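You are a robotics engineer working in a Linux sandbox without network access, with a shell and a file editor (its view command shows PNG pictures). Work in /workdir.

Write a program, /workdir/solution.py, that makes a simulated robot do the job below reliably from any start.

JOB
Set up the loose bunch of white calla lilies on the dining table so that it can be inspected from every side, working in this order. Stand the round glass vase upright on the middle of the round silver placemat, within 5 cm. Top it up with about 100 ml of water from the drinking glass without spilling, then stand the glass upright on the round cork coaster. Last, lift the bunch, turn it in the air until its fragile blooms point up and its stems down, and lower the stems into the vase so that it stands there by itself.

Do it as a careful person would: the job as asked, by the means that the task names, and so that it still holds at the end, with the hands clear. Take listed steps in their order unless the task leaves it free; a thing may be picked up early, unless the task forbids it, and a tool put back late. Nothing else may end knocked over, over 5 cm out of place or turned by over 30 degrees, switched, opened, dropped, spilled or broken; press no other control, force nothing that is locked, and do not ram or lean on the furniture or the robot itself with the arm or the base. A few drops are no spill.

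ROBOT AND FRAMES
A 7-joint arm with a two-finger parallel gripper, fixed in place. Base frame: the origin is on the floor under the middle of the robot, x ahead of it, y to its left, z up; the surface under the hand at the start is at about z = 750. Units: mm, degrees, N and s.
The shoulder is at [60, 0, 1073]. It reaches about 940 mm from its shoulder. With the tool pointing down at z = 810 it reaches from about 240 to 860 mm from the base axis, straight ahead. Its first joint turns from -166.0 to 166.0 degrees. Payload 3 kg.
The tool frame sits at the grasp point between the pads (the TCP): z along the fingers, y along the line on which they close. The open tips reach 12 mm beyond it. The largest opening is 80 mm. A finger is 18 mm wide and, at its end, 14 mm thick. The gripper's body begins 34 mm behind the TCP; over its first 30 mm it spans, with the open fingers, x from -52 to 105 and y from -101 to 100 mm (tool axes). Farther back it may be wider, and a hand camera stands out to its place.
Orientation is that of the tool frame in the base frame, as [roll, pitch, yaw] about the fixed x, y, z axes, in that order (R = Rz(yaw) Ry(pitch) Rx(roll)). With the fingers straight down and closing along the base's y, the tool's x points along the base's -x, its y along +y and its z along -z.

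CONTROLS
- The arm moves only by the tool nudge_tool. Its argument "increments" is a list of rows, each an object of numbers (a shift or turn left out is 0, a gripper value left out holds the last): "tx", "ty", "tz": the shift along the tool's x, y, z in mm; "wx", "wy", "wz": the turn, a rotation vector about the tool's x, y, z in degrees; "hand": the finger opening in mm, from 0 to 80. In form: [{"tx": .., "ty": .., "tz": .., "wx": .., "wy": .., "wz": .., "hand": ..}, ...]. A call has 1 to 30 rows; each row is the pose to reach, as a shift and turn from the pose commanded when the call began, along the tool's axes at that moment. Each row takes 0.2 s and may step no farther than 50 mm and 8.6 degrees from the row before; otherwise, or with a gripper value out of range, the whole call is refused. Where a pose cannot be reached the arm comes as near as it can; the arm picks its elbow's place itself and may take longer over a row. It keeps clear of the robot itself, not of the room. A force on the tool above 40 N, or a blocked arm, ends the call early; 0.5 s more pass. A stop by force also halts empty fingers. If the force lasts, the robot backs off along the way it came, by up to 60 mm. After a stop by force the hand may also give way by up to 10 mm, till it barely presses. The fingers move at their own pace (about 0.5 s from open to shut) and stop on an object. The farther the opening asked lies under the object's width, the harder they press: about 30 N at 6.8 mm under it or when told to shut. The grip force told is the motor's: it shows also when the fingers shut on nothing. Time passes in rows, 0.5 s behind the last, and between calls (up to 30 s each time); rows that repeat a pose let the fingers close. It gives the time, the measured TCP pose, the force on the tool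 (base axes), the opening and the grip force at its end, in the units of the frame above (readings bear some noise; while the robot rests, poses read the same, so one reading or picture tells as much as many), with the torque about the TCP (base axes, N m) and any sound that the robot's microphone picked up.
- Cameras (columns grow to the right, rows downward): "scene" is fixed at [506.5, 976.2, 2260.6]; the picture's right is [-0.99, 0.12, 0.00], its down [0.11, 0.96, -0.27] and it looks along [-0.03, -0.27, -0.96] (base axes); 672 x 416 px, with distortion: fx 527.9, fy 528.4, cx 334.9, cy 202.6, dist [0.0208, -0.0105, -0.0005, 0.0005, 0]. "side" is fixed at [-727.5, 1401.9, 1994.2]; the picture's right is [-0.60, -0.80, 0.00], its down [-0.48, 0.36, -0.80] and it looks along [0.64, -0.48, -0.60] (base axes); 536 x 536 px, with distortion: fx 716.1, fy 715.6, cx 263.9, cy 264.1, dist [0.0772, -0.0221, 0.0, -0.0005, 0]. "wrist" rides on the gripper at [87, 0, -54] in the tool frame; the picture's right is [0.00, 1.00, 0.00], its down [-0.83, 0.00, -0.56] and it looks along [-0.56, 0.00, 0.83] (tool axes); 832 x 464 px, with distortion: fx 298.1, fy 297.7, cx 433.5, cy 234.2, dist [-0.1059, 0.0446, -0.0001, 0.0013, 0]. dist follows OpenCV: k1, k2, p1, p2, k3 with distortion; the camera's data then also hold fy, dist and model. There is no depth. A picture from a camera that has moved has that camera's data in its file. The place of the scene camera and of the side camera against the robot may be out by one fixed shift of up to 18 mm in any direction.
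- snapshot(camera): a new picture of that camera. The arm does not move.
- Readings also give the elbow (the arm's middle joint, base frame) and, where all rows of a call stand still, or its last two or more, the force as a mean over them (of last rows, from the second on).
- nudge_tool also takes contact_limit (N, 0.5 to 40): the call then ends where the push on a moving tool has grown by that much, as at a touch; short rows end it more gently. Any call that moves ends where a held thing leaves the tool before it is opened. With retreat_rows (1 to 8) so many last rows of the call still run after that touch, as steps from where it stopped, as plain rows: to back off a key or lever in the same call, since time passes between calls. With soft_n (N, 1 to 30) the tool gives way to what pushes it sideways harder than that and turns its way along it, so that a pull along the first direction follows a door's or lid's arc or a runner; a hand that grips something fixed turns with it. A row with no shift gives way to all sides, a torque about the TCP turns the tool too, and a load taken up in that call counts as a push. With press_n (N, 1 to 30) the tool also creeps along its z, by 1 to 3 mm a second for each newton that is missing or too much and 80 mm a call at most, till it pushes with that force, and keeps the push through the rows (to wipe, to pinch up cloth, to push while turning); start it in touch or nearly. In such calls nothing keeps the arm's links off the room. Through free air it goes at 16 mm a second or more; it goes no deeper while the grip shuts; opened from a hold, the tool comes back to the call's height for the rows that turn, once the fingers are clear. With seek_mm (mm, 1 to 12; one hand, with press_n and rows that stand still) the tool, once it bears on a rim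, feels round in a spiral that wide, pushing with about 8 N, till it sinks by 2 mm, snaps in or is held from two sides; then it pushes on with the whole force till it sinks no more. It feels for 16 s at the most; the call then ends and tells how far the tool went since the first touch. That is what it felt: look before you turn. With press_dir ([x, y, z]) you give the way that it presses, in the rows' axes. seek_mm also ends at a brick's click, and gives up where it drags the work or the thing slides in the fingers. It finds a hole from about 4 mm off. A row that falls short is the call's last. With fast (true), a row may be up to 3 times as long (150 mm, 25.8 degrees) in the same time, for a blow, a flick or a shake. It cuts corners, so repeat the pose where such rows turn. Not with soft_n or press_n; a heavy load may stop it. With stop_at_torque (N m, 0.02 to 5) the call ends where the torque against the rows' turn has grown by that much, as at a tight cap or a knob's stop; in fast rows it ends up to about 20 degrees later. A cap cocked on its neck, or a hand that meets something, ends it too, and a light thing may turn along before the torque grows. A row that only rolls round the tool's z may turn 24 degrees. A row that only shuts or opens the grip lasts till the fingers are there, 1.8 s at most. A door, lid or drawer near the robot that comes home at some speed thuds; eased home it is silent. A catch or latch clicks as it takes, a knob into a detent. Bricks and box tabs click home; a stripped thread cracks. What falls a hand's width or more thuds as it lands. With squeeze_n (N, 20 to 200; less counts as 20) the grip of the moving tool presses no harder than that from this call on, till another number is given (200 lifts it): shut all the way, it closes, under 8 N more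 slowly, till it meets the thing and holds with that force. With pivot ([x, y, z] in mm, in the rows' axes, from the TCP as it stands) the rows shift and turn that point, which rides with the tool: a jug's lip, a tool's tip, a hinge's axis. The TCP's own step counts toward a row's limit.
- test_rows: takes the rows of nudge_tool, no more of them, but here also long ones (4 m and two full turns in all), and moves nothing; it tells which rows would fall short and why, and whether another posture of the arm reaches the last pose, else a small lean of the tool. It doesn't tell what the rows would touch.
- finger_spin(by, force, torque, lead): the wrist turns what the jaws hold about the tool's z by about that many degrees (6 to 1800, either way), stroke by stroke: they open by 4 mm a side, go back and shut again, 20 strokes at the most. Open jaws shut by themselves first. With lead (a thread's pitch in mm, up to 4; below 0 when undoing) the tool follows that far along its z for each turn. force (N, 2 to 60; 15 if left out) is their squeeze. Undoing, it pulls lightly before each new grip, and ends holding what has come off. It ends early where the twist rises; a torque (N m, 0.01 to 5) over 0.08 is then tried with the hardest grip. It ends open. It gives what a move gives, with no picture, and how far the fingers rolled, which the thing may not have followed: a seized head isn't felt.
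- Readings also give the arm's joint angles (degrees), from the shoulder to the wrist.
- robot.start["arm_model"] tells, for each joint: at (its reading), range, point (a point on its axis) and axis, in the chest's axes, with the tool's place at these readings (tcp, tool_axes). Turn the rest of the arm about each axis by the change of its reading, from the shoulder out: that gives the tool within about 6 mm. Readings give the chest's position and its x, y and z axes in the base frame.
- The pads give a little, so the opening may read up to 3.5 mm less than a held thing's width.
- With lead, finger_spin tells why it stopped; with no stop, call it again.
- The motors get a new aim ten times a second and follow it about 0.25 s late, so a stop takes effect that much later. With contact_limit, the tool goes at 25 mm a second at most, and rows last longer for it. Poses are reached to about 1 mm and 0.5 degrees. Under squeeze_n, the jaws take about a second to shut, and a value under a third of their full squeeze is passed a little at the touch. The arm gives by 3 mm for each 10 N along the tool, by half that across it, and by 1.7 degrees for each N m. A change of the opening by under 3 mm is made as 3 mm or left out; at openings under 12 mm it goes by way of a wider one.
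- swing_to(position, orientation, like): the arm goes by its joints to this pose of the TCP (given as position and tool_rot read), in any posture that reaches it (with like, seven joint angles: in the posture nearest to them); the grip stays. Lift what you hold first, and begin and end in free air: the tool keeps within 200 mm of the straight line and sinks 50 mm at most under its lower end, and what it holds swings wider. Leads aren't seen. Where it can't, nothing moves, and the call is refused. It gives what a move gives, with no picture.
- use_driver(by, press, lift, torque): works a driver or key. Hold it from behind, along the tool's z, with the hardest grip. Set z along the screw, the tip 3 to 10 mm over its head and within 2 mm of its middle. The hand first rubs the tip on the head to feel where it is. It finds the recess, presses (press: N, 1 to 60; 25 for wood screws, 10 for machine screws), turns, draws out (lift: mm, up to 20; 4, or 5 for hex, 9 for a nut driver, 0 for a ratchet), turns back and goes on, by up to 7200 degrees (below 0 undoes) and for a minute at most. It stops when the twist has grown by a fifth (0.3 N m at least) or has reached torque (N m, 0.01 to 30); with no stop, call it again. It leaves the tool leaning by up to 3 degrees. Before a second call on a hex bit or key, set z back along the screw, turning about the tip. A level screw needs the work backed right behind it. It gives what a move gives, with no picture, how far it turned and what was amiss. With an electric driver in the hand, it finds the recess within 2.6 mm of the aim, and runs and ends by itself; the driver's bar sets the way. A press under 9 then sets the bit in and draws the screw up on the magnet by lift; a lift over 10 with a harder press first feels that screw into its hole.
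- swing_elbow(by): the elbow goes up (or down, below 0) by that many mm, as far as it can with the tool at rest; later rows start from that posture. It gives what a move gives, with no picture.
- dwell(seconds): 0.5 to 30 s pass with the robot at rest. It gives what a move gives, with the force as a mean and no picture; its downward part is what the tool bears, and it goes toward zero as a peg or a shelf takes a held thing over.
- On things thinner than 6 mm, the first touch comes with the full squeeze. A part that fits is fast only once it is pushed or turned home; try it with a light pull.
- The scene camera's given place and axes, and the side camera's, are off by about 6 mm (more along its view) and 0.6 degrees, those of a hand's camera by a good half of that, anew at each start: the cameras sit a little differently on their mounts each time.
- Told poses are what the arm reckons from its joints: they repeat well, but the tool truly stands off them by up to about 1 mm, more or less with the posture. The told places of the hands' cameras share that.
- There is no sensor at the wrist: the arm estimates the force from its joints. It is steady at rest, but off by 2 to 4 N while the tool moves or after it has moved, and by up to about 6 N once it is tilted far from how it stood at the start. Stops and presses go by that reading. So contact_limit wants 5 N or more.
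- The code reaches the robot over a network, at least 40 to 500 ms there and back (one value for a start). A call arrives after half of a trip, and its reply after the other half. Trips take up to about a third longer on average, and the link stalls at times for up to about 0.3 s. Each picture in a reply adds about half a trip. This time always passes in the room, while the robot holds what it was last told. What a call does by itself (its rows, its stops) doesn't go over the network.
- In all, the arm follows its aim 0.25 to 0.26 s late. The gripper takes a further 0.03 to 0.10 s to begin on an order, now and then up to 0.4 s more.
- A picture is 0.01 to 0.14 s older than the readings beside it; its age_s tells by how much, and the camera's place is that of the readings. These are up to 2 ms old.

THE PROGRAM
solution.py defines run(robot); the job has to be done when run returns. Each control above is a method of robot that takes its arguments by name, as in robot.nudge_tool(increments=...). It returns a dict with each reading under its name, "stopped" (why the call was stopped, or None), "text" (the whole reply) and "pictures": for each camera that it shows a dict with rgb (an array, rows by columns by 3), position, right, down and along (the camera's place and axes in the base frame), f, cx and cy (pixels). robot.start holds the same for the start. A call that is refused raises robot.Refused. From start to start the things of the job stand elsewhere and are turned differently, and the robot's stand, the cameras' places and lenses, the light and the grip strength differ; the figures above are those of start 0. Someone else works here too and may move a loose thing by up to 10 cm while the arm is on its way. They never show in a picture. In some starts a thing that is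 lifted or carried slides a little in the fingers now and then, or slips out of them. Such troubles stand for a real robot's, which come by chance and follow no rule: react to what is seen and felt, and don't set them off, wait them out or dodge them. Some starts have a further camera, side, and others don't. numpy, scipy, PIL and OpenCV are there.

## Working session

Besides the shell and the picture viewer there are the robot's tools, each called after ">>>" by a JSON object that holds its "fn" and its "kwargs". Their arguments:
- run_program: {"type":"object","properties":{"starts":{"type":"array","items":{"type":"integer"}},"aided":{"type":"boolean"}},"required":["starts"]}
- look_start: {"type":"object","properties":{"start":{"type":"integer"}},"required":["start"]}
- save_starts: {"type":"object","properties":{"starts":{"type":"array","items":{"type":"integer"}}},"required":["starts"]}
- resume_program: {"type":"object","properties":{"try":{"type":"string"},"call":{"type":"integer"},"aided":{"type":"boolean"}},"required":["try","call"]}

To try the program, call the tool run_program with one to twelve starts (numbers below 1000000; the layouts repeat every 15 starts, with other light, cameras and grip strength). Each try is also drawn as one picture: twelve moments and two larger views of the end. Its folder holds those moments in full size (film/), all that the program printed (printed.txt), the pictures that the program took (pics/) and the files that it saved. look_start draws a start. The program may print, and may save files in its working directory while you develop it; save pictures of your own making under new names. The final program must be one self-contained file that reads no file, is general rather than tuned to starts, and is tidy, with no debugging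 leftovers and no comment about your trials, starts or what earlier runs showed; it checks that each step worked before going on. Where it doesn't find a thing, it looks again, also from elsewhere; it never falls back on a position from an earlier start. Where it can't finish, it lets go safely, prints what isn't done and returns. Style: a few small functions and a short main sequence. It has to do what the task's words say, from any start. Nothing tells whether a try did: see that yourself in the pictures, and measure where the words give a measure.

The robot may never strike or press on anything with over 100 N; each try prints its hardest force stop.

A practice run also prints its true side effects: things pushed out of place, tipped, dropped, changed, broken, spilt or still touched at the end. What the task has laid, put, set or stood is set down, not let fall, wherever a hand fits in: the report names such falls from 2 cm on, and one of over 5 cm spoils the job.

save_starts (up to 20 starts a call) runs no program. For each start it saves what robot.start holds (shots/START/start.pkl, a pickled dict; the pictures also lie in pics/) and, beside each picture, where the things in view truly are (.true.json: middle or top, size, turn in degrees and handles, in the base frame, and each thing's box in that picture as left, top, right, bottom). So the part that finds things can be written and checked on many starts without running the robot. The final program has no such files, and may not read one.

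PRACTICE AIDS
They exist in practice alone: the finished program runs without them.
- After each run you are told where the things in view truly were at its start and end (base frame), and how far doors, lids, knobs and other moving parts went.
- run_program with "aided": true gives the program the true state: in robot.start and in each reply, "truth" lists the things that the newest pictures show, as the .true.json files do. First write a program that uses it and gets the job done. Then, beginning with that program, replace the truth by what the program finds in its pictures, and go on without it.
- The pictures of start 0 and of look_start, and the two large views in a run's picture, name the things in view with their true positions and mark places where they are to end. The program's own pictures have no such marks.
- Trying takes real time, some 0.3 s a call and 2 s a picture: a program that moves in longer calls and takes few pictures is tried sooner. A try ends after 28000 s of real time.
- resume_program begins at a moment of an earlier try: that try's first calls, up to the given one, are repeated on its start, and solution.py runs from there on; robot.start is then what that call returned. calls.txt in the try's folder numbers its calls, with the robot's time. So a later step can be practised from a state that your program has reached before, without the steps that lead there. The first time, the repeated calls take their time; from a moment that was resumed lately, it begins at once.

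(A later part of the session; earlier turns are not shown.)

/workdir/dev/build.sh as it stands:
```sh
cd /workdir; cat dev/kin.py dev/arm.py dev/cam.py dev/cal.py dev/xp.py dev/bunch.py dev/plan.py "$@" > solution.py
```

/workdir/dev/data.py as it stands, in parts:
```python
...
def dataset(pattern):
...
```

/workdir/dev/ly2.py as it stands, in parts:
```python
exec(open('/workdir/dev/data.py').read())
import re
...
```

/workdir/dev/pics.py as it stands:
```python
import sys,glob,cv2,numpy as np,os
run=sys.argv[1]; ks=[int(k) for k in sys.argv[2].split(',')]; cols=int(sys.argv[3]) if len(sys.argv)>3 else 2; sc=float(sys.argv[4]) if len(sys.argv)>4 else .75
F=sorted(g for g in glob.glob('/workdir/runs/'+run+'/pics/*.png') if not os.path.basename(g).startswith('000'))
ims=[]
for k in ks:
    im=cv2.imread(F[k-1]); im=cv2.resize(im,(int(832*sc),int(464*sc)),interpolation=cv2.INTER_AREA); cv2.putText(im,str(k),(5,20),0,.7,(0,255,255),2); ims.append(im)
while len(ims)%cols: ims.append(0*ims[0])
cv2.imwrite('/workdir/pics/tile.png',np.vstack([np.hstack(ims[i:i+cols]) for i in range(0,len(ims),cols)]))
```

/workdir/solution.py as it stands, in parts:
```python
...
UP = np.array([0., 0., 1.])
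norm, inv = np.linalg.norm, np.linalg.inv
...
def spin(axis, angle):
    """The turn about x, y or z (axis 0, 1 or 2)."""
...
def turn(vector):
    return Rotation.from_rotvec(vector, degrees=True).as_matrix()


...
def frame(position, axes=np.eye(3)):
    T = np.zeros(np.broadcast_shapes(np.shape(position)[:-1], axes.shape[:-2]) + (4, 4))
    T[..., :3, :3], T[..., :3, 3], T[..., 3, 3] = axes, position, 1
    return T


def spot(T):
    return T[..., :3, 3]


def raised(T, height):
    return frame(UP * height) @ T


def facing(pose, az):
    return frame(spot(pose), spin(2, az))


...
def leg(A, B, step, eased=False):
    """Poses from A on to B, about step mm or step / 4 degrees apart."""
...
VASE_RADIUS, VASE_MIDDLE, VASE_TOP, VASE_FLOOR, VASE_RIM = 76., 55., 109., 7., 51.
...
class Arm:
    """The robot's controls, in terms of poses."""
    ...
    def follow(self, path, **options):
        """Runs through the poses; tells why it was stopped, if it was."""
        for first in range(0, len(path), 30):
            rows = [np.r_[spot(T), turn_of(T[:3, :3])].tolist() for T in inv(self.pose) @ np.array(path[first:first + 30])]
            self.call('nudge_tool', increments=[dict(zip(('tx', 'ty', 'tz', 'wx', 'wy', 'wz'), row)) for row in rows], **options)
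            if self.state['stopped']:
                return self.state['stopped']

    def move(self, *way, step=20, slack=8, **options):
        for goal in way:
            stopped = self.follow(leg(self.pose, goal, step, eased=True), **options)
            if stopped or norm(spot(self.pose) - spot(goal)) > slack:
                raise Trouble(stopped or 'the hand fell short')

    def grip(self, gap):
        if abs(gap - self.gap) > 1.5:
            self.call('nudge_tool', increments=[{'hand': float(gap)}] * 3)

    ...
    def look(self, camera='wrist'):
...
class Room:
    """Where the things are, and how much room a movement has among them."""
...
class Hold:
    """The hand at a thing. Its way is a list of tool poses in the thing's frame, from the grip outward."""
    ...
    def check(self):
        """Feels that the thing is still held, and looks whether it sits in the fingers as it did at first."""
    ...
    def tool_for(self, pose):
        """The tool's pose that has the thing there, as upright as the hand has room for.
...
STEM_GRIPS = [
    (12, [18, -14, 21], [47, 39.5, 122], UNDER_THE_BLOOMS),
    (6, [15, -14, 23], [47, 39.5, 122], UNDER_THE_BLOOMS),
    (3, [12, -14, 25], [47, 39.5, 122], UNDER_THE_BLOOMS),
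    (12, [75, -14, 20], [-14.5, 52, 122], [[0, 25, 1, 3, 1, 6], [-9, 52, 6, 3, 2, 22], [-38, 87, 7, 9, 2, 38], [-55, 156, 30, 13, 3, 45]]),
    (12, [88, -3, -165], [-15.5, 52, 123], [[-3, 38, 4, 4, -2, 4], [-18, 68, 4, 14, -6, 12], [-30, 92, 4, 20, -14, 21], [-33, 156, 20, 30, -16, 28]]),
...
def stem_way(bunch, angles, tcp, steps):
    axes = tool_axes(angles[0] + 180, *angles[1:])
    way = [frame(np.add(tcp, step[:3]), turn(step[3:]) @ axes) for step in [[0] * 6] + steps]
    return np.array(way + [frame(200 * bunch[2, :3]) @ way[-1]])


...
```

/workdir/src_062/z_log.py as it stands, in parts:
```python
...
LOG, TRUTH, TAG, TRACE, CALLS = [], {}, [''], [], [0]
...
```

View /workdir/pics/tile.png

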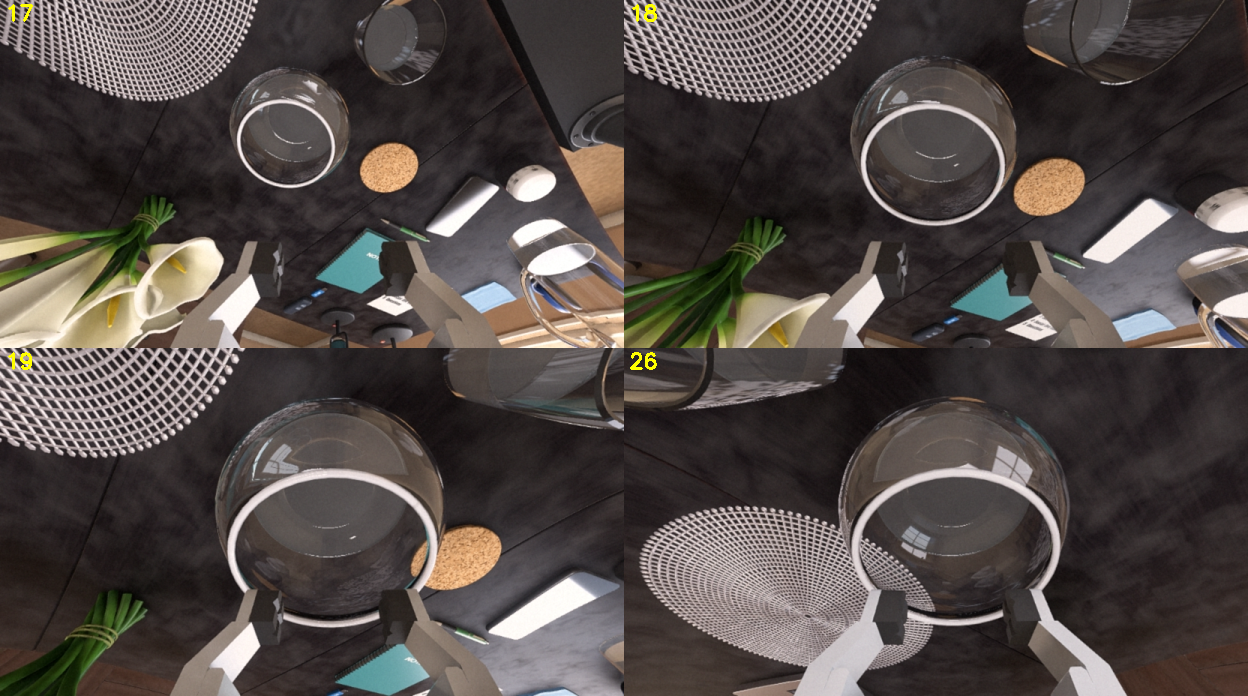

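```bash
cd /workdir; ls runs/062_start132 runs/062_start132/film; python3 dev/pics.py 062_start132 98,101,103,104,105,106 2 0.75; cat runs/062_start132/calls.txt | sed -n 248,290p | cut -c1-200
```

```text
runs/062_start132:
calls.txt
film
film.png
log.pkl
pics
printed.txt
solution.py
trace.txt

runs/062_start132/film:
00_0s.png
01_3s.png
02_33s.png
03_52s.png
04_81s.png
05_118s.png
06_158s.png
07_229s.png
08_288s.png
09_360s.png
10_495s.png
11_533s.png
248 432.9 s nudge_tool
249 435.3 s nudge_tool
250 436.9 s nudge_tool
251 437.3 s snapshot
252 441.4 s nudge_tool
253 441.7 s snapshot
254 446.7 s nudge_tool
255 447.1 s snapshot
256 451.7 s nudge_tool
257 452.0 s snapshot
258 457.8 s nudge_tool
259 458.1 s snapshot
260 464.2 s nudge_tool
261 464.5 s snapshot
262 470.5 s nudge_tool
263 470.8 s snapshot
264 475.7 s nudge_tool
265 476.0 s snapshot
266 479.8 s nudge_tool
267 480.1 s snapshot
268 483.6 s nudge_tool
269 484.0 s snapshot
270 487.5 s nudge_tool
271 487.8 s snapshot
272 493.6 s nudge_tool
273 495.4 s nudge_tool
274 497.4 s nudge_tool
275 499.6 s nudge_tool
276 501.9 s nudge_tool
277 504.3 s nudge_tool
278 506.8 s swing_to
279 508.8 s swing_to
280 510.8 s swing_to
281 512.8 s swing_to
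282 514.8 s swing_to
283 516.5 s swing_to
284 516.8 s snapshot
285 519.1 s swing_to
286 521.2 s swing_to
287 523.2 s swing_to
288 523.5 s snapshot
289 529.4 s swing_to
290 529.7 s snapshot
```

View /workdir/pics/tile.png

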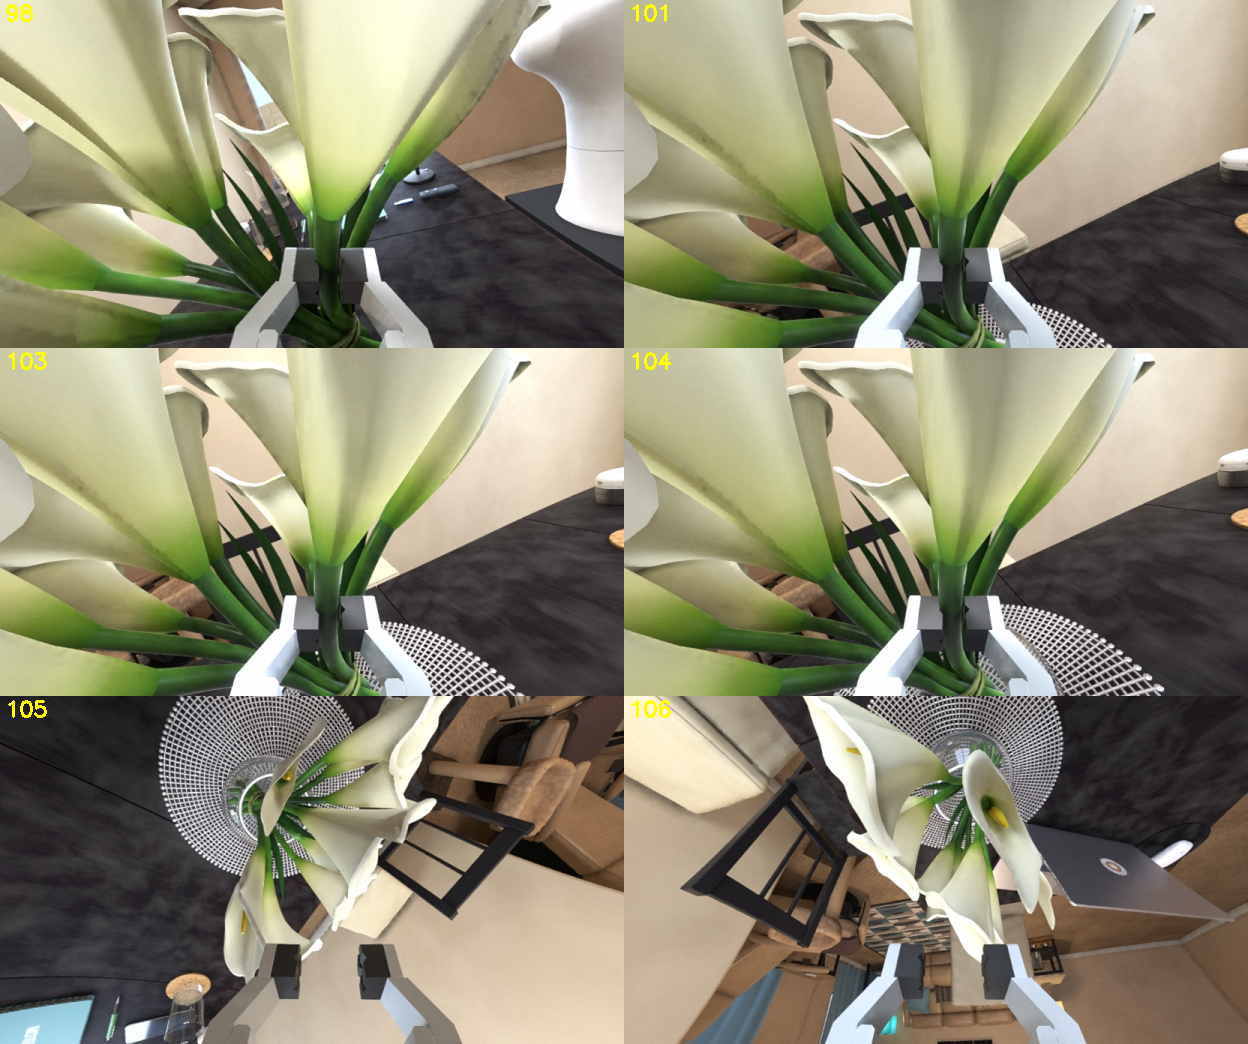

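```bash
cd /workdir; for r in runs/04* runs/05[0-9]_* runs/06*; do [ -f $r/trace.txt ] && grep -q "in vase" $r/trace.txt && echo $(basename $r) L$(( $(basename $r | sed 's/.*start//') % 15 )) $(grep "in vase" $r/trace.txt | tail -1 | cut -c8-) "|" $(grep "bunch put_down" $r/trace.txt | tail -1 | sed 's/.*az/az/') "|" $(grep "held bunch" $r/trace.txt | tail -1 | sed 's/.*pic [0-9]*//' | cut -c1-100); done; cat /tmp/each.py /tmp/probe4.py /tmp/par69.py
```

```text
043_start27 L12 True [757. 449. 759.] lean 2 | az 74 off [-0.3 -0. 0.1] [1.5, 4.0, 0.6] | [-14.5 52. 122. ] swing [-2. 1. -4.] tilt 0.2 low 41 N 39.8 | true 2 31.0 err [-5. -3. 0.]
043_start29 L14 True [469. 456. 759.] lean 0 | az -70 off [-0. 0.2 -1.8] [-2.9, 3.2, -4.1] | [ 47. 39.5 122. ] swing [ 3. -2. 1.] tilt 0.1 low 42 N 37.7 | true 1 37.0 err [-1. 1. -3.]
043_start31 L1 True [559. 492. 759.] lean 1 | az -70 off [ 1.4 1.3 -1.4] [0.5, 0.8, 4.8] | [ 47. 39.5 122. ] swing [ 4. -3. 1.] tilt 0.5 low 42 N 43.9 | true 1 34.0 err [-0. -1. -1.]
043_start32 L2 True [514. 450. 759.] lean 0 | az -70 off [ 0.7 -0.4 -0.2] [-1.0, 2.5, 1.1] | [ 47. 39.5 122. ] swing [ 4. -2. 0.] tilt 0.8 low 42 N 34.9 | true 0 37.0 err [ 1. 0. -0.]
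043_start35 L5 True [ 449. -463. 759.] lean 0 | az -160 off [-0.2 0.5 -1.5] [-1.2, -1.3, -3.4] | [ 47. 39.5 122. ] swing [ 2. -2. 1.] tilt 1.3 low 40 N 39.4 | true 1 36.0 err [ 2. -0. -2.]
043_start43 L13 True [576. 452. 759.] lean 0 | az -70 off [ 1.2 2.5 -0.9] [-0.9, 1.0, 0.7] | [ 47. 39.5 122. ] swing [ 5. -3. 1.] tilt 0.3 low 43 N 27.8 | true 0 40.0 err [-1. -0. -1.]
043_start44 L14 True [461. 454. 759.] lean 0 | az -90 off [2.7 1.4 0. ] [0.8, -3.7, 4.4] | [ 47. 39.5 122. ] swing [ 5. -3. 2.] tilt 0.9 low 43 N 34.9 | true 1 37.0 err [-1. -0. -0.]
045_start45 L0 True [620. 449. 759.] lean 0 | az -75 off [ 1.5 1.1 -0.8] [0.7, -2.4, 0.4] | [ 47. 39.5 122. ] swing [ 5. -2. 1.] tilt 0.3 low 42 N 24.7
045_start46 L1 True [579. 506. 759.] lean 1 | az -70 off [2.5 4.5 2.3] [0.1, -2.8, 3.9] | [ 47. 39.5 122. ] swing [ 7. -6. 1.1] tilt 2.0 low 45 N 38.0
045_start47 L2 True [508. 453. 759.] lean 1 | az -70 off [ 0.4 -0.4 -1.9] [0.3, 1.6, 0.7] | [ 47. 39.5 122. ] swing [ 3. -2. 0.] tilt 0.2 low 42 N 31.7
045_start48 L3 True [616. 448. 759.] lean 0 | az -75 off [ 1. 1.7 -1.4] [-2.6, 3.4, -2.0] | [ 47. 39.5 122. ] swing [ 5. -3. 1.] tilt 1.1 low 43 N 21.8
045_start50 L5 True [ 445. -464. 759.] lean 0 | az -155 off [ 3.1 -1.1 2.3] [-2.5, 2.1, -3.1] | [ 47. 39.5 122. ] swing [ 4. -7. -0.9] tilt 2.9 low 45 N 40.5
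045_start51 L6 True [569. 451. 759.] lean 0 | az -65 off [ 0.5 -0. -0.9] [-1.7, 2.4, 4.4] | [ 47. 39.5 122. ] swing [ 3.1 -1.9 1. ] tilt 0.4 low 41 N 29.2
045_start52 L7 True [521. 440. 759.] lean 2 | az -75 off [ 0.6 -0.6 0.6] [1.4, -0.4, 5.8] | [ 46.8 41. 124.8] swing [-4. -2. 0.] tilt 1.2 low 42 N 39.6
045_start53 L8 True [558. 447. 759.] lean 0 | az -70 off [ 1. 0.7 -1.9] [-4.8, -3.8, 2.8] | [ 47. 39.5 122. ] swing [ 4. -3. 1.] tilt 0.8 low 43 N 24.0
045_start54 L9 True [568. 456. 759.] lean 0 | az -65 off [1.7 2.9 1.1] [0.1, -0.8, 4.0] | [ 47. 39.5 122. ] swing [ 5. -6. 1.1] tilt 1.7 low 45 N 40.3
045_start55 L10 True [ 450. -472. 759.] lean 0 | az -155 off [ 0.5 -0.4 -1.1] [-0.7, -1.2, 3.9] | [ 47. 39.5 122. ] swing [ 4. -2. 1.] tilt 0.0 low 42 N 30.8
047_start49 L4 True [521. 446. 759.] lean 1 | az -67 off [2.7 4.4 3.2] [-0.5, -1.2, 10.5] | [ 47. 39.5 122. ] swing [ 6.9 -6.1 1.1] tilt 1.5 low 47 N 32.9 | true 2 33.0 err [ 1. -2. 2.]
054_start56 L11 True [620. 448. 759.] lean 0 | az -75 off [1.6 1.7 1. ] [4.0, -1.0, 1.5] | [ 47. 39.5 122. ] swing [ 4.9 -4.1 1.1] tilt 0.4 low 45 N 42.2
054_start58 L13 True [565. 454. 759.] lean 1 | az -65 off [ 0.4 0.8 -0.6] [0.3, -4.4, 3.4] | [ 47. 39.5 122. ] swing [ 4. -2. 2.] tilt 0.5 low 42 N 43.0
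054_start59 L14 True [458. 450. 759.] lean 0 | az -70 off [ 0.9 0.7 -0.7] [-0.6, 4.8, 1.0] | [ 47. 39.5 122. ] swing [ 4. -2. 2.] tilt 0.2 low 42 N 37.6
054_start60 L0 True [609. 450. 759.] lean 0 | az -75 off [ 0.8 0.1 -0.6] [-0.2, -0.6, 0.4] | [ 47. 39.5 122. ] swing [ 4. -2. 1.] tilt 0.1 low 42 N 26.7
054_start61 L1 True [561. 502. 759.] lean 0 | az -70 off [ 0.3 0.5 -0.6] [-1.5, -0.4, 3.7] | [ 47. 39.5 122. ] swing [ 4. -3. -0.] tilt 1.2 low 41 N 24.4
054_start62 L2 True [520. 455. 759.] lean 1 | az -69 off [ 0.3 0.4 -0.6] [3.2, 0.0, 0.2] | [ 47. 39.5 122. ] swing [ 3. -1. 3.] tilt 1.3 low 43 N 36.2
054_start63 L3 True [617. 450. 759.] lean 0 | az -75 off [ 1.5 1.2 -0.8] [0.9, -1.7, -0.2] | [ 47. 39.5 122. ] swing [ 5. -2. 2.] tilt 0.8 low 43 N 39.9
054_start64 L4 True [517. 447. 759.] lean 0 | az -65 off [ 0.9 2.3 -1.1] [-4.4, -3.3, 0.0] | [ 47. 39.5 122. ] swing [ 5. -3. 1.] tilt 0.7 low 43 N 37.2
054_start65 L5 True [ 456. -478. 759.] lean 0 | az -154 off [ 3.6 -1. -0.2] [-2.4, 3.2, -1.5] | [ 46.8 40.1 123.8] swing [ 5.9 -5. 1.1] tilt 1.4 low 44 N 40.0
054_start66 L6 True [564. 446. 759.] lean 1 | az -65 off [0.9 3.8 0.4] [-0.3, -2.9, -1.4] | [ 47. 39.5 122. ] swing [ 7. -5. -0.] tilt 1.2 low 44 N 24.0
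054_start67 L7 True [506. 450. 759.] lean 0 | az -80 off [-0.1 0.8 -1.2] [3.0, 4.1, -3.4] | [ 47. 39.5 122. ] swing [ 4. -3. 1.] tilt 0.7 low 44 N 33.8
054_start72 L12 True [746. 442. 759.] lean 1 | az 89 off [-0.2 -0.2 -0.1] [-1.1, -3.6, -1.2] | [-16. 52. 124.9] swing [ 0. -1. -0.] tilt 0.7 low 41 N 25.5
055_start102 L12 True [755. 441. 759.] lean 0 | az 94 off [ 2. -5.5 3. ] [-4.3, -0.1, 6.6] | [-14.5 52. 122. ] swing [ 9. -4.9 1. ] tilt 1.3 low 46 N 25.8
055_start117 L12 True [756. 425. 759.] lean 0 | az 89 off [ 0.2 -1.6 1.8] [-5.5, 4.6, 6.1] | [-14.5 52. 122. ] swing [ 2. -0. 3.] tilt 0.2 low 42 N 30.5
055_start68 L8 True [562. 453. 759.] lean 0 | az -69 off [ 0.2 0.9 -1.2] [0.2, -1.6, -0.6] | [ 47. 39.5 122. ] swing [ 4. -2. 1.] tilt 1.0 low 40 N 35.0
055_start70 L10 True [ 451. -480. 759.] lean 0 | az -176 off [ 0.6 0.3 -0.8] [4.5, -0.5, -1.2] | [ 47. 39.5 122. ] swing [ 3. -2. 1.] tilt 0.1 low 41 N 38.6
055_start71 L11 True [610. 450. 759.] lean 0 | az -75 off [ 0.4 -0.2 -1.8] [2.3, -4.7, -0.6] | [ 46.9 39.8 122.9] swing [ 3. -3. 0.] tilt 1.2 low 42 N 27.9
055_start73 L13 True [563. 452. 759.] lean 0 | az -65 off [ 0.2 0.5 -1.2] [2.6, 7.9, -4.7] | [ 46.9 39.8 122.9] swing [ 4. -2. 1.] tilt 0.1 low 42 N 40.1
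055_start74 L14 True [463. 449. 759.] lean 0 | az -70 off [ 0.2 -0.3 -0.7] [-1.3, -0.7, -3.2] | [ 47. 39.5 122. ] swing [ 4. -1. 2.] tilt 0.6 low 40 N 31.5
055_start75 L0 True [613. 449. 759.] lean 0 | az -74 off [ 0.6 -0.4 1.3] [0.2, -1.2, 7.9] | [ 47.3 39.8 119.6] swing [ 6. -2. 1.9] tilt 0.2 low 41 N 27.3
055_start76 L1 True [566. 503. 759.] lean 0 | az -70 off [ 1.9 2.4 -0.4] [1.8, -3.9, 3.7] | [ 47. 39.5 122. ] swing [ 6. -3. 0.1] tilt 1.0 low 43 N 20.0
055_start77 L2 True [516. 444. 759.] lean 0 | az -65 off [2.5 5.1 3.3] [2.5, -3.9, 4.5] | [ 47. 39.5 122. ] swing [ 6.9 -7. 1.2] tilt 2.2 low 47 N 32.1
055_start87 L12 True [727. 423. 759.] lean 23 | az 94 off [ 5.4 -9.6 8.9] [-4.1, -2.3, 5.5] | [-14.5 52. 122. ] swing [ 12. -11.9 1.7] tilt 5.3 low 50 N 21.5
061_start22 L7 True [519. 441. 759.] lean 4 | az -93 off [6.8 4.1 3.9] [0.9, -3.1, 6.2] | [ 47. 40.5 123. ] swing [-11.9 4. -2.4] tilt 1.6 low 49 N 27.6 | true 5 23.0 err [-1. -1. 4.
062_start132 L12 True [728. 430. 759.] lean 22 | az 93 off [ 4.6 -8.3 12.1] [0.1, -2.1, 0.6] | [-14.5 52. 122. ] swing [ 11. -10.1 1.8] tilt 3.6 low 48 N 28.2
062_start78 L3 True [616. 456. 759.] lean 0 | az -80 off [ 0.8 0.8 -1.4] [-3.5, -1.8, 3.3] | [ 47. 39.5 122. ] swing [ 5. -3. 0.] tilt 0.3 low 42 N 20.8
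062_start79 L4 True [529. 452. 759.] lean 1 | az -65 off [ 1. 1.4 -0.8] [-1.4, 0.1, 0.7] | [ 47. 39.5 122. ] swing [ 5. -3. 2.] tilt 0.2 low 43 N 35.6
062_start80 L5 True [ 450. -460. 759.] lean 1 | az -155 off [ 0.4 -0.1 -1.3] [-4.3, 2.0, 2.1] | [ 47. 39.5 122. ] swing [ 2. -2. 1.] tilt 0.1 low 42 N 42.6
062_start81 L6 True [566. 447. 759.] lean 0 | az -69 off [-0.4 -0.1 -0.5] [2.0, -0.6, -2.6] | [ 47. 39.5 122. ] swing [ 4. -2. 1.] tilt 0.5 low 43 N 25.2
062_start82 L7 True [518. 454. 759.] lean 0 | az -65 off [2.4 4.6 3.1] [-2.6, -1.1, 3.8] | [ 47. 39.5 122. ] swing [ 6.8 -7.1 1.1] tilt 2.1 low 45 N 32.3
062_start83 L8 True [558. 441. 759.] lean 0 | az -69 off [1.9 2.8 1.4] [3.3, 0.9, 1.9] | [ 47. 39.5 122. ] swing [ 6. -7. -0.9] tilt 2.8 low 44 N 30.3
062_start84 L9 True [570. 451. 759.] lean 0 | az -69 off [ 0.8 0.8 -0.6] [3.5, 2.6, 4.0] | [ 47. 39.5 122. ] swing [ 4. -2. 2.] tilt 1.1 low 43 N 27.8
062_start85 L10 True [ 452. -464. 759.] lean 1 | az -160 off [ 0.6 0.2 -1.4] [-1.3, 1.8, 0.9] | [ 47. 39.5 122. ] swing [ 3. -2. 1.] tilt 0.2 low 42 N 44.6
062_start86 L11 True [616. 444. 759.] lean 0 | az -75 off [3.4 5.8 3.4] [2.9, -6.3, 0.4] | [ 47. 39.5 122. ] swing [ 7.9 -9. 2.2] tilt 3.3 low 45 N 30.8
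062_start88 L13 True [557. 452. 759.] lean 0 | az -69 off [-0.1 0.3 -1.5] [-2.9, -3.4, -0.5] | [ 47. 39.5 122. ] swing [ 4. -3. -0.] tilt 1.1 low 40 N 29.8
062_start89 L14 True [465. 449. 759.] lean 0 | az -70 off [2.4 6.4 3.8] [0.8, -1.9, 8.4] | [ 47. 39.5 122. ] swing [ 6.9 -10. 1.2] tilt 4.1 low 45 N 23.6
def _fo(r, t, arm, *a):
    if arm.gap < 20:
        arm.look(); T = TRUTH['bunch']
        tr('        after', spot(arm.pose).round(), 'F', arm.state['force'], 'M', arm.state['moment'], 'gap', arm.gap, 'true', T['tilt'], T['centre'], T['yaw'], 'pic', len(LOG))
_wrap('follow', _fo, Arm)
FULL = False

def _run(robot):
    warnings.simplefilter('ignore')
    arm = Arm(robot); arm.tints['wrist'] = TINT; arm.mount_errors = [MOUNT] * 5
    room = Room(np.array([.3, 1, 0]), THINGS, [lambda p: 1000 + 0 * p[..., 0]]); TAG[0] = 'bunch'
    hold = Hold(arm, room, 'bunch', stem_way(room["bunch"], *STEM_GRIPS[GRIP][1:]))
    hold.trail = [room['bunch'], raised(room['bunch'], 20), raised(room['bunch'], 78)]
    hold.check(); hold.way_out = None
    hold.let_go()
    print(arm.gap, spot(arm.pose))
    if FULL:
        for k in range(2):
            try:
                take_stock(arm, room)
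                if room.at_vase(room['bunch']): break
                set_bunch_in_vase(arm, room, None)
            except Trouble as t:
                print('trouble', t)
_wrap('stand_up', lambda r, t, h, *a: tr('      stroke', h.arm.gap, spot(h.arm.pose).round(), h.arm.state['force'], 'foot', spot(h.pose).round(), 'lean %.0f' % lean_of(h.pose)), Hold)
_Ti = Trouble.__init__
def _ti(self, *a): _Ti(self, *a); tr('TROUBLE', *a)
Trouble.__init__ = _ti
FULL = True; PRESS = 20
TINT, MOUNT, GRIP = np.array([0.0032597, -0.01278445]), np.array([-2.85, -0.55, 0.5]), 0
THINGS = dict(mat=frame([563, 484, 750.]), coaster=frame([85, 405, 750.]), vase=frame([570, 450, 752.]), glass=frame([81, 409, 756.]), bunch=frame([349, 842, 750.], spin(2, -90)) @ frame([13, -1, 0]))
```

```bash
cd /workdir; grep -A1 "^STOP" runs/05[4-9]*/trace.txt runs/06*/trace.txt runs/04[3-9]*/trace.txt | sed 's/: the force on the tool changed by as much as was asked; the commanded po//; s#runs/##; s#/trace.txt##' | grep -v '^--' | cut -c1-170 | head -90
```

```text
054_start56:STOP glass 235.0 stopped in row 15 [173. 299. 809.] [2.3, -0.2, 1.6]
054_start56-glass put_down t 235.0 az 135 off [ 0.  -0.3  0.5] [2.3, -0.2, 1.6]
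055_start70:STOP bunch 367.1 stopped in row 16 [ 828. -279.  898.] [2.5, -1.3, -3.3]
055_start70-   held bunch t 371 call 217 pic 89 [ 46.7  40.4 124.6] swing [  6.1 -11.    1.8] tilt 6.6 low 5 N 39.0
055_start77:STOP glass 204.1 stopped in row 8s [ 48. 426. 835.] [-0.7, -1.0, -0.7]
055_start77-glass put_down t 204.1 az 180 off [ 0.1 -0.3  1. ] [-0.7, -1.0, -0.7]
055_start87:STOP bunch 311.4 stopped in row 22 [704. 413. 890.] [-4.1, -2.3, 5.5]
055_start87-bunch put_down t 311.4 az 94 off [ 5.4 -9.6  8.9] [-4.1, -2.3, 5.5]
056_start69:STOP bunch 409.3 stopped in row 22 [392. 784. 905.] [0.6, 0.0, 0.9]
056_start69-   held bunch t 419 call 11 pic 4 [ 45.2  43.7 134.3] swing [ -5.7 -52.2  -3. ] tilt 50.1 low 26 N 20.5 | true 48 -171.0 err [ 1. -3. -1.]
057_start69:STOP bunch 411.1 stopped in row 22 [367. 710. 905.] [1.4, -0.4, 1.4]
057_start69-   held bunch t 421 call 11 pic 4 [ 45.2  43.7 134.3] swing [ -4.1 -45.2  -1.2] tilt 42.5 low 21 N 21.1 | true 40 -149.0 err [ 1. -4. -2.]
058_start69:STOP bunch 411.1 stopped in row 22 [366. 712. 909.] [1.8, 0.2, 1.6]
058_start69-   held bunch t 422 call 11 pic 4 [ 45.2  43.7 134.3] swing [ -2.9 -37.5   6.5] tilt 34.5 low 14 N 21.1 | true 34 -129.0 err [-3. -4. -3.]
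058_start69:STOP bunch 530.6 stopped in row 4s [342. 741. 959.] [0.0, -0.4, 0.2]
058_start69-TROUBLE stopped in row 4se now lies on the row's line, as far along as the tool got
059_start69:STOP bunch 412.5 stopped in row 21 [366. 712. 909.] [0.6, -1.0, 1.7]
059_start69-        after [366. 712. 909.] F [0.6, -1.0, 1.7] M [-0.13, -0.2, 0.12] gap 12.1 true 45 [320.0, 758.0, 871.0] -90.0 pic 6
060_start22:STOP bunch 431.1 stopped in row 20 [335. 754. 914.] [1.3, -0.3, -2.0]
060_start22-        after [335. 754. 914.] F [1.3, -0.3, -2.0] M [0.16, -0.07, 0.29] gap 15.1 true 46 [295.0, 799.0, 871.0] -94.0 pic 6
060_start22:STOP bunch 444.6 stopped in row 17: the held thing left the tool; the commanded pose is now the measured on [319. 761. 902.] [-0.3, -0.3, -5.9]
060_start22-        after [319. 761. 902.] F [-0.3, -0.3, -5.9] M [0.44, -0.07, -0.12] gap 0.0 true 47 [286.0, 804.0, 873.0] -100.0 pic 10
061_start22:STOP bunch 429.5 stopped in row 21 [336. 755. 914.] [-0.2, -2.1, -3.4]
061_start22:STOP bunch 440.1 stopped in row 17: the held thing left the tool; the commanded pose is now the measured on [319. 761. 902.] [-0.2, 0.2, -4.8]
061_start22-TROUBLE the bunch is not in the fingers
062_start132:STOP bunch 493.6 stopped in row 19 [704. 412. 893.] [0.1, -2.1, 0.6]
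062_start132-bunch put_down t 493.6 az 93 off [ 4.6 -8.3 12.1] [0.1, -2.1, 0.6]
062_start79:STOP glass 194.4 stopped in row 17 [205. 345. 833.] [0.3, 0.0, 1.6]
062_start79-glass put_down t 194.4 az 150 off [-0.2  0.5 -0.4] [0.3, 0.0, 1.6]
062_start79:STOP glass 255.6 stopped in row 4s [204. 344. 834.] [0.4, 0.6, -3.1]
062_start79-glass put_down t 255.6 az 150 off [ 0.2 -0.4  1. ] [0.4, 0.6, -3.1]
043_start22:STOP bunch 433.5 stopped in row 18 [242. 887. 911.] [2.1, -0.6, -4.3]
043_start22-   held bunch t 438 call 221 pic 91 [ 44.5  45.9 139.1] swing [-14.7 -40.1  -2.9] tilt 38.5 low 18 N 27.8 | true 39 -146.0 err [-4. -1.  0.]
043_start22:STOP bunch 445.9 stopped in row 5: the held thing left the tool; the commanded pose is now the measured one [274. 826. 904.] [-0.6, -1.0, -4.1]
043_start22-   locate mat 2 [514. 480. 750.] 0.88
044_start22:STOP bunch 459.4 stopped in row 14 [251. 884. 922.] [0.4, 0.4, -2.2]
044_start22:STOP bunch 462.3 stopped in row 9s [251. 883. 922.] [0.3, 1.0, -5.3]
044_start22-   held bunch t 466 call 9 pic 4 [ 43.9  46.7 143.1] swing [  2.2 -42.6 -14.2] tilt 38.4 low 23 N 28.0 | true 36 -141.0 err [ 2. -3.  2.]
045_start49:STOP bunch 286.5 stopped in row 18 [299. 874. 908.] [-3.2, 0.4, 3.6]
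045_start49-   held bunch t 290 call 195 pic 79 [ 45.9  42.6 130.8] swing [  1.2 -45.1  -0.6] tilt 37.5 low 20 N 32.8
045_start50:STOP glass 120.8 stopped in row 4s [ 348. -156.  863.] [-3.2, 0.4, -6.3]
045_start50:STOP glass 122.1 stopped in row 3s [ 348. -157.  863.] [-3.5, 1.7, -3.6]
045_start50-   locate mat 2 [ 486. -465.  750.] 0.95
045_start52:STOP bunch 488.3 stopped in row 16 [336. 810. 891.] [2.4, -0.6, 2.3]
045_start52-   held bunch t 492 call 293 pic 116 [ 46.4  41.1 126.4] swing [ 6.2 -9.   1. ] tilt 1.9 low 1 N 39.1
045_start57:STOP bunch 411.5 stopped in row 19 [400. 272. 890.] [4.5, -0.2, 0.4]
045_start57-   held bunch t 416 call 241 pic 95 [-16.2  52.  125.8] swing [-10.  22.  -2.] tilt 14.6 low -4 N 35.2
046_start49:STOP bunch 288.0 stopped in row 18 [301. 874. 909.] [-3.9, 3.6, 2.2]
046_start49-   held bunch t 292 call 7 pic 4 [ 45.8  42.2 129.9] swing [  3.  -36.9   0.4] tilt 29.2 low 16 N 33.4 | true 27 -105.0 err [ 2. -4. -0.]
047_start49:STOP bunch 286.6 stopped in row 18 [302. 877. 908.] [-2.6, 0.0, 4.3]
047_start49-   held bunch t 290 call 9 pic 5 [ 45.8  42.2 129.9] swing [  3.  -36.9   0.3] tilt 28.9 low 16 N 33.0 | true 27 -105.0 err [ 3. -4.  0.]
048_start22:STOP bunch 433.5 stopped in row 17 [244. 880. 911.] [2.1, 0.1, -1.5]
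048_start22-   held bunch t 438 call 9 pic 5 [ 44.3  45.2 138.5] swing [ -4.7 -53.2 -24.5] tilt 54.1 low 29 N 28.1 | true 40 -148.0 err [ -1. -14. -17.]
049_start22:STOP bunch 435.9 stopped in row 18 [242. 881. 911.] [0.9, -1.1, -2.2]
049_start22-   held bunch t 440 call 10 pic 6 [ 44.2  45.4 138.9] swing [-18.8 -40.2  -2.4] tilt 40.1 low 19 N 27.8 | true 40 -149.0 err [-4. -1.  0.]
049_start22:STOP bunch 453.1 the held thing left the tool; the commanded pose is now the measured one [ 492.  525. 1065.] [7.0, -7.1, 6.0]
049_start22-swing off [  3.  16.  12. -12.  19.  -6.  -7.]
```

```bash
cd /workdir; cat runs/062_start132/printed.txt | head -30; tail -25 runs/055_start87/trace.txt | cut -c1-200
```

```text
Trying again: the glass has slipped in the fingers.
Done; 96 ml went into the vase.
water [147, 51] slip {'vase': '0mm 0°', 'glass': '2mm 0°', 'bunch': '0mm 15°'} pics 108
   refine bunch [418. 249. 750.] 0.46
  again pic 74 bu [419. 249. 750.]
   refine bunch [420. 248. 750.] 0.48
  again pic 75 bu [419. 249. 750.]
   held bunch t 261 call 187 pic 76 [-14.5  52.  122. ] swing [-0. -1.  1.] tilt 1.2 low -1 N 21.1
  best_of 2.1 cpu 1
   held bunch t 265 call 189 pic 77 [-14.5  52.  122. ] swing [ 10.9 -13.1  -0.1] tilt 9.0 low 13 N 20.7
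   held bunch t 270 call 191 pic 78 [-14.5  52.  122. ] swing [ 11.8 -12.2  -1.3] tilt 6.8 low 85 N 21.1
   held bunch t 274 call 193 pic 79 [-14.5  52.  122. ] swing [ 12.  -13.    0.8] tilt 6.7 low 143 N 20.9
   held bunch t 279 call 195 pic 80 [-14.5  52.  122. ] swing [ 10.8 -12.2  -1.2] tilt 7.0 low 143 N 21.1
   held bunch t 283 call 197 pic 81 [-14.5  52.  122. ] swing [ 12.1 -10.9   1.6] tilt 4.2 low 146 N 21.6
   held bunch t 288 call 199 pic 82 [-14.5  52.  122. ] swing [ 12.1 -10.9   1.6] tilt 4.8 low 144 N 21.0
   held bunch t 293 call 201 pic 83 [-14.5  52.  122. ] swing [ 12.2 -10.8   2.6] tilt 4.4 low 147 N 20.8
   held bunch t 297 call 203 pic 84 [-14.5  52.  122. ] swing [ 12.1 -11.8   2.7] tilt 5.4 low 120 N 20.5
   held bunch t 301 call 205 pic 85 [-14.5  52.  122. ] swing [ 12.  -11.9   1.7] tilt 6.1 low 85 N 21.2
   held bunch t 305 call 207 pic 86 [-14.5  52.  122. ] swing [ 12.  -11.9   1.7] tilt 5.3 low 50 N 21.5
STOP bunch 311.4 stopped in row 22: the force on the tool changed by as much as was asked; the commanded po [704. 413. 890.] [-4.1, -2.3, 5.5]
bunch put_down t 311.4 az 94 off [ 5.4 -9.6  8.9] [-4.1, -2.3, 5.5]
in vase True [727. 423. 759.] lean 23
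swing off [ 3. -1. -7.  1.  6. -0. -2.]
swing off [  3.  -1. -13.   1.  11.  -0.  -2.]
   locate mat 2 [764. 465. 750.] 0.68
   locate coaster 2 [824. -57. 750.] 0.43
   locate glass 2 [826. -57. 756.] 0.47
survey t 344.4 pic 90 ma [764. 465. 750.] co [824. -57. 750.] gl [826. -57. 756.] cpu 1
```

```bash
cd /workdir; export OMP_NUM_THREADS=1 OPENBLAS_NUM_THREADS=1; cat build.sh; cat dev/s0.py | head -20; sh build.sh; python3 - <<'E'
exec(open('/workdir/dev/data.py').read())
for r in ('062_start132','055_start87'):
    L=dataset(r); e=[e for e in L if e['camera']=='wrist'][0]; print(r, repr(e['tint']), repr(e['mount']))
    for e in L[-8:]: print(e['camera'],e['time'],np.round(e['p']),e['rot'],e['gap'],np.round(e['q']))
E
grep -n "vase\|mat " runs/055_start87/trace.txt | grep "survey" | tail -3; sed -n 200,212p runs/055_start87/calls.txt
```

```text
cd /workdir; cat src/[a-y]_*.py "$@" > solution.py
import glob
for f in sorted(glob.glob('/workdir/src/[a-y]_*.py')): exec(open(f).read())
warnings.simplefilter('ignore')
D=np.load('/workdir/dev/D3.npy').astype('f'); org=np.array([-300,-250,-60.])
def sdf(P): return ndimage.map_coordinates(D,((P-org)/2).reshape(-1,3).T,order=1,mode='nearest').reshape(P.shape[:-1])
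def tile(ims,cols):
    h=max(i.shape[0] for i in ims); w=max(i.shape[1] for i in ims)
    M=np.zeros((((len(ims)+cols-1)//cols)*h,cols*w,3),np.uint8)
    for k,i in enumerate(ims):
        r,c=divmod(k,cols); M[r*h:r*h+i.shape[0],c*w:c*w+i.shape[1]]=i if i.ndim==3 else i[...,None]
    return M
import json,pickle,os
def load(f):
    d=json.load(open(f[:-4]+'.json')); d['rgb']=cv2.imread(f)[...,::-1].copy(); return d
def run_views(folder):
    L=pickle.load(open(folder+'/log.pkl','rb')); F=sorted(f for f in glob.glob(folder+'/pics/*.png') if not os.path.basename(f).startswith('000'))
    assert len(L)==len(F),(len(L),len(F))
    P=[load(f) for f in F]; errs=[mount_error(p) for p,e in zip(P,L) if e['camera']=='wrist' and e['gap']>79][:5]; m=np.median(errs,0)
    for f,p,e in zip(F,P,L):
        e['file']=f; e['view']=View(p,m if e['camera']=='wrist' else (0,0,0)); e['tool']=frame(e['p'],Rotation.from_euler('xyz',e['rot'],degrees=True).as_matrix()); e['picture']=p
062_start132 array([-0.01545592, -0.00292238]) array([-1.85, -1.4 ,  2.5 ])
wrist 475.7 [ 708.  414. 1018.] [-50.4, -63.8, -144.0] 9.4 [ 83.  58. -52.  91. -91.  58. -11.]
wrist 479.8 [710. 413. 991.] [-50.4, -64.1, -144.1] 9.4 [ 82.  61. -50.  90. -90.  58. -10.]
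wrist 483.6 [708. 414. 957.] [-50.4, -64.1, -144.0] 9.4 [ 80.  64. -48.  88. -89.  60.  -8.]
wrist 487.5 [705. 414. 923.] [-50.6, -63.9, -143.8] 9.4 [ 80.  68. -47.  86. -88.  61.  -7.]
wrist 516.5 [ 716.  410. 1135.] [155.3, -4.2, 130.8] 26.3 [24. 28.  9. 79.  5. 50. 79.]
wrist 523.2 [ 761.  339. 1128.] [177.9, 17.4, -106.3] 26.3 [ 10.  42.  22.  54.  -0.  76. -48.]
wrist 529.4 [ 719.   88. 1096.] [166.8, -0.5, -166.5] 26.3 [  6.  22.  -2.  85.  14.  76. -13.]
wrist 531.9 [ 661.  -54. 1106.] [148.8, 6.6, -164.3] 26.3 [-19.  14.   5.  96.  29.  82. -39.]
055_start87 array([-0.03733774,  0.0285081 ]) array([-2.55, -4.55,  1.  ])
wrist 293.4 [ 713.  415. 1022.] [-51.3, -64.5, -141.0] 9.3 [ 82.  57. -52.  92. -94.  55. -10.]
wrist 296.9 [713. 414. 996.] [-52.0, -64.4, -140.5] 9.3 [ 82.  60. -52.  91. -92.  56.  -8.]
wrist 300.7 [712. 414. 962.] [-52.1, -64.8, -140.4] 9.3 [ 81.  64. -50.  89. -91.  57.  -7.]
wrist 304.6 [709. 414. 926.] [-50.6, -64.2, -141.7] 9.3 [ 80.  68. -48.  87. -90.  59.  -5.]
wrist 330.9 [ 691.  437. 1174.] [-166.4, 3.1, -126.3] 26.4 [ 37.  56.   8.  18. -20.  99. -17.]
wrist 334.0 [ 795.  350. 1091.] [-176.4, 21.4, -93.3] 26.4 [ 15.  49.  14.  46.   7.  72. -64.]
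wrist 340.1 [ 820.   20. 1082.] [171.6, -0.5, -158.6] 26.4 [ -1.  59.   3.  24.   6. 100. -20.]
wrist 344.4 [ 687.  123. 1080.] [-175.5, 13.8, -159.0] 26.4 [  6.   8.   5. 111.  -4.  47.  -6.]
200 293.4 s nudge_tool
201 293.5 s snapshot
202 296.9 s nudge_tool
203 296.9 s snapshot
204 300.7 s nudge_tool
205 300.8 s snapshot
206 304.6 s nudge_tool
207 304.6 s snapshot
208 311.4 s nudge_tool
209 313.6 s nudge_tool
210 315.2 s nudge_tool
211 317.2 s nudge_tool
212 319.2 s nudge_tool
```

```bash
cd /workdir; cat > /tmp/probe5.py <<'E'

def _say(tag, arm, hold):
    arm.look('scene'); B, V = TRUTH.get('bunch'), TRUTH.get('vase')
    est = hold.pose
    print(tag, spot(arm.pose).round(1), 'F', arm.state['force'], 'M', arm.state['moment'], 'gap', arm.gap, '| est foot', spot(est).round(1), 'axis', (est[:2, 2] * 57.3).round(1),
          '| true', B and (B['centre'], B['tilt'], B['yaw'], B['foot_top_z']), V and V['centre'])
def _run(robot):
    warnings.simplefilter('ignore')
    arm = Arm(robot); arm.tints['wrist'] = TINT; arm.mount_errors = [MOUNT] * 5
    room = Room(np.array([1, .3, 0]), THINGS, [lambda p: 1000 + 0 * p[..., 0]]); TAG[0] = 'bunch'
    hold = Hold(arm, room, 'bunch', stem_way(room["bunch"], *STEM_GRIPS[GRIP][1:]))
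    goal = raised(facing(room['vase'], AZ), VASE_FLOOR)
    hold.grip = hold.way[0] @ frame(0 * UP, turn(SW).T)
    hold.trail = [room['bunch'], raised(goal, 35)]
    hold.check(); hold.way_out = None
    _say('start', arm, hold)
    print(TRUTH['bunch'])
    PROBE(arm, room, hold, goal)
E
cat > /tmp/par132.py <<'E'
TINT, MOUNT, GRIP, AZ, SW = np.array([-0.01545592, -0.00292238]), np.array([-1.85, -1.4, 2.5]), 3, 93, [11, -10.1, 1.8]
THINGS = dict(mat=frame([765, 462, 750.]), coaster=frame([825, -56, 750.]), vase=frame([750, 438, 752.]), glass=frame([826, -60, 756.]), bunch=frame([418, 250, 750.], spin(2, 0)))
E
cat > /tmp/p5a.py <<'E'
def PROBE(arm, room, hold, goal):
    above = hold.tool_for(goal)
    down = raised(above, goal[2, 3] - (above @ inv(hold.grip))[2, 3] - 2)
    print('above', spot(above).round(1), 'down', spot(down).round(1))
    arm.move(raised(above, 14), step=4); _say('14', arm, hold)
    for h in (9, 5, 2, 0, -2, -4, -6):
        print(arm.follow(leg(arm.pose, raised(above, h), 1), contact_limit=20)); hold.check(); _say(h, arm, hold)
    arm.grip(26); _say('open', arm, hold)
    for T in goal @ hold.way[1:-1]:
        arm.move(T, step=10, slack=60); _say('out', arm, hold)
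E
sh build.sh src/z_log.py /tmp/probe5.py /tmp/par132.py /tmp/p5a.py; python3 -c "import ast;ast.parse(open('solution.py').read())"
```

```text
(no output)
```

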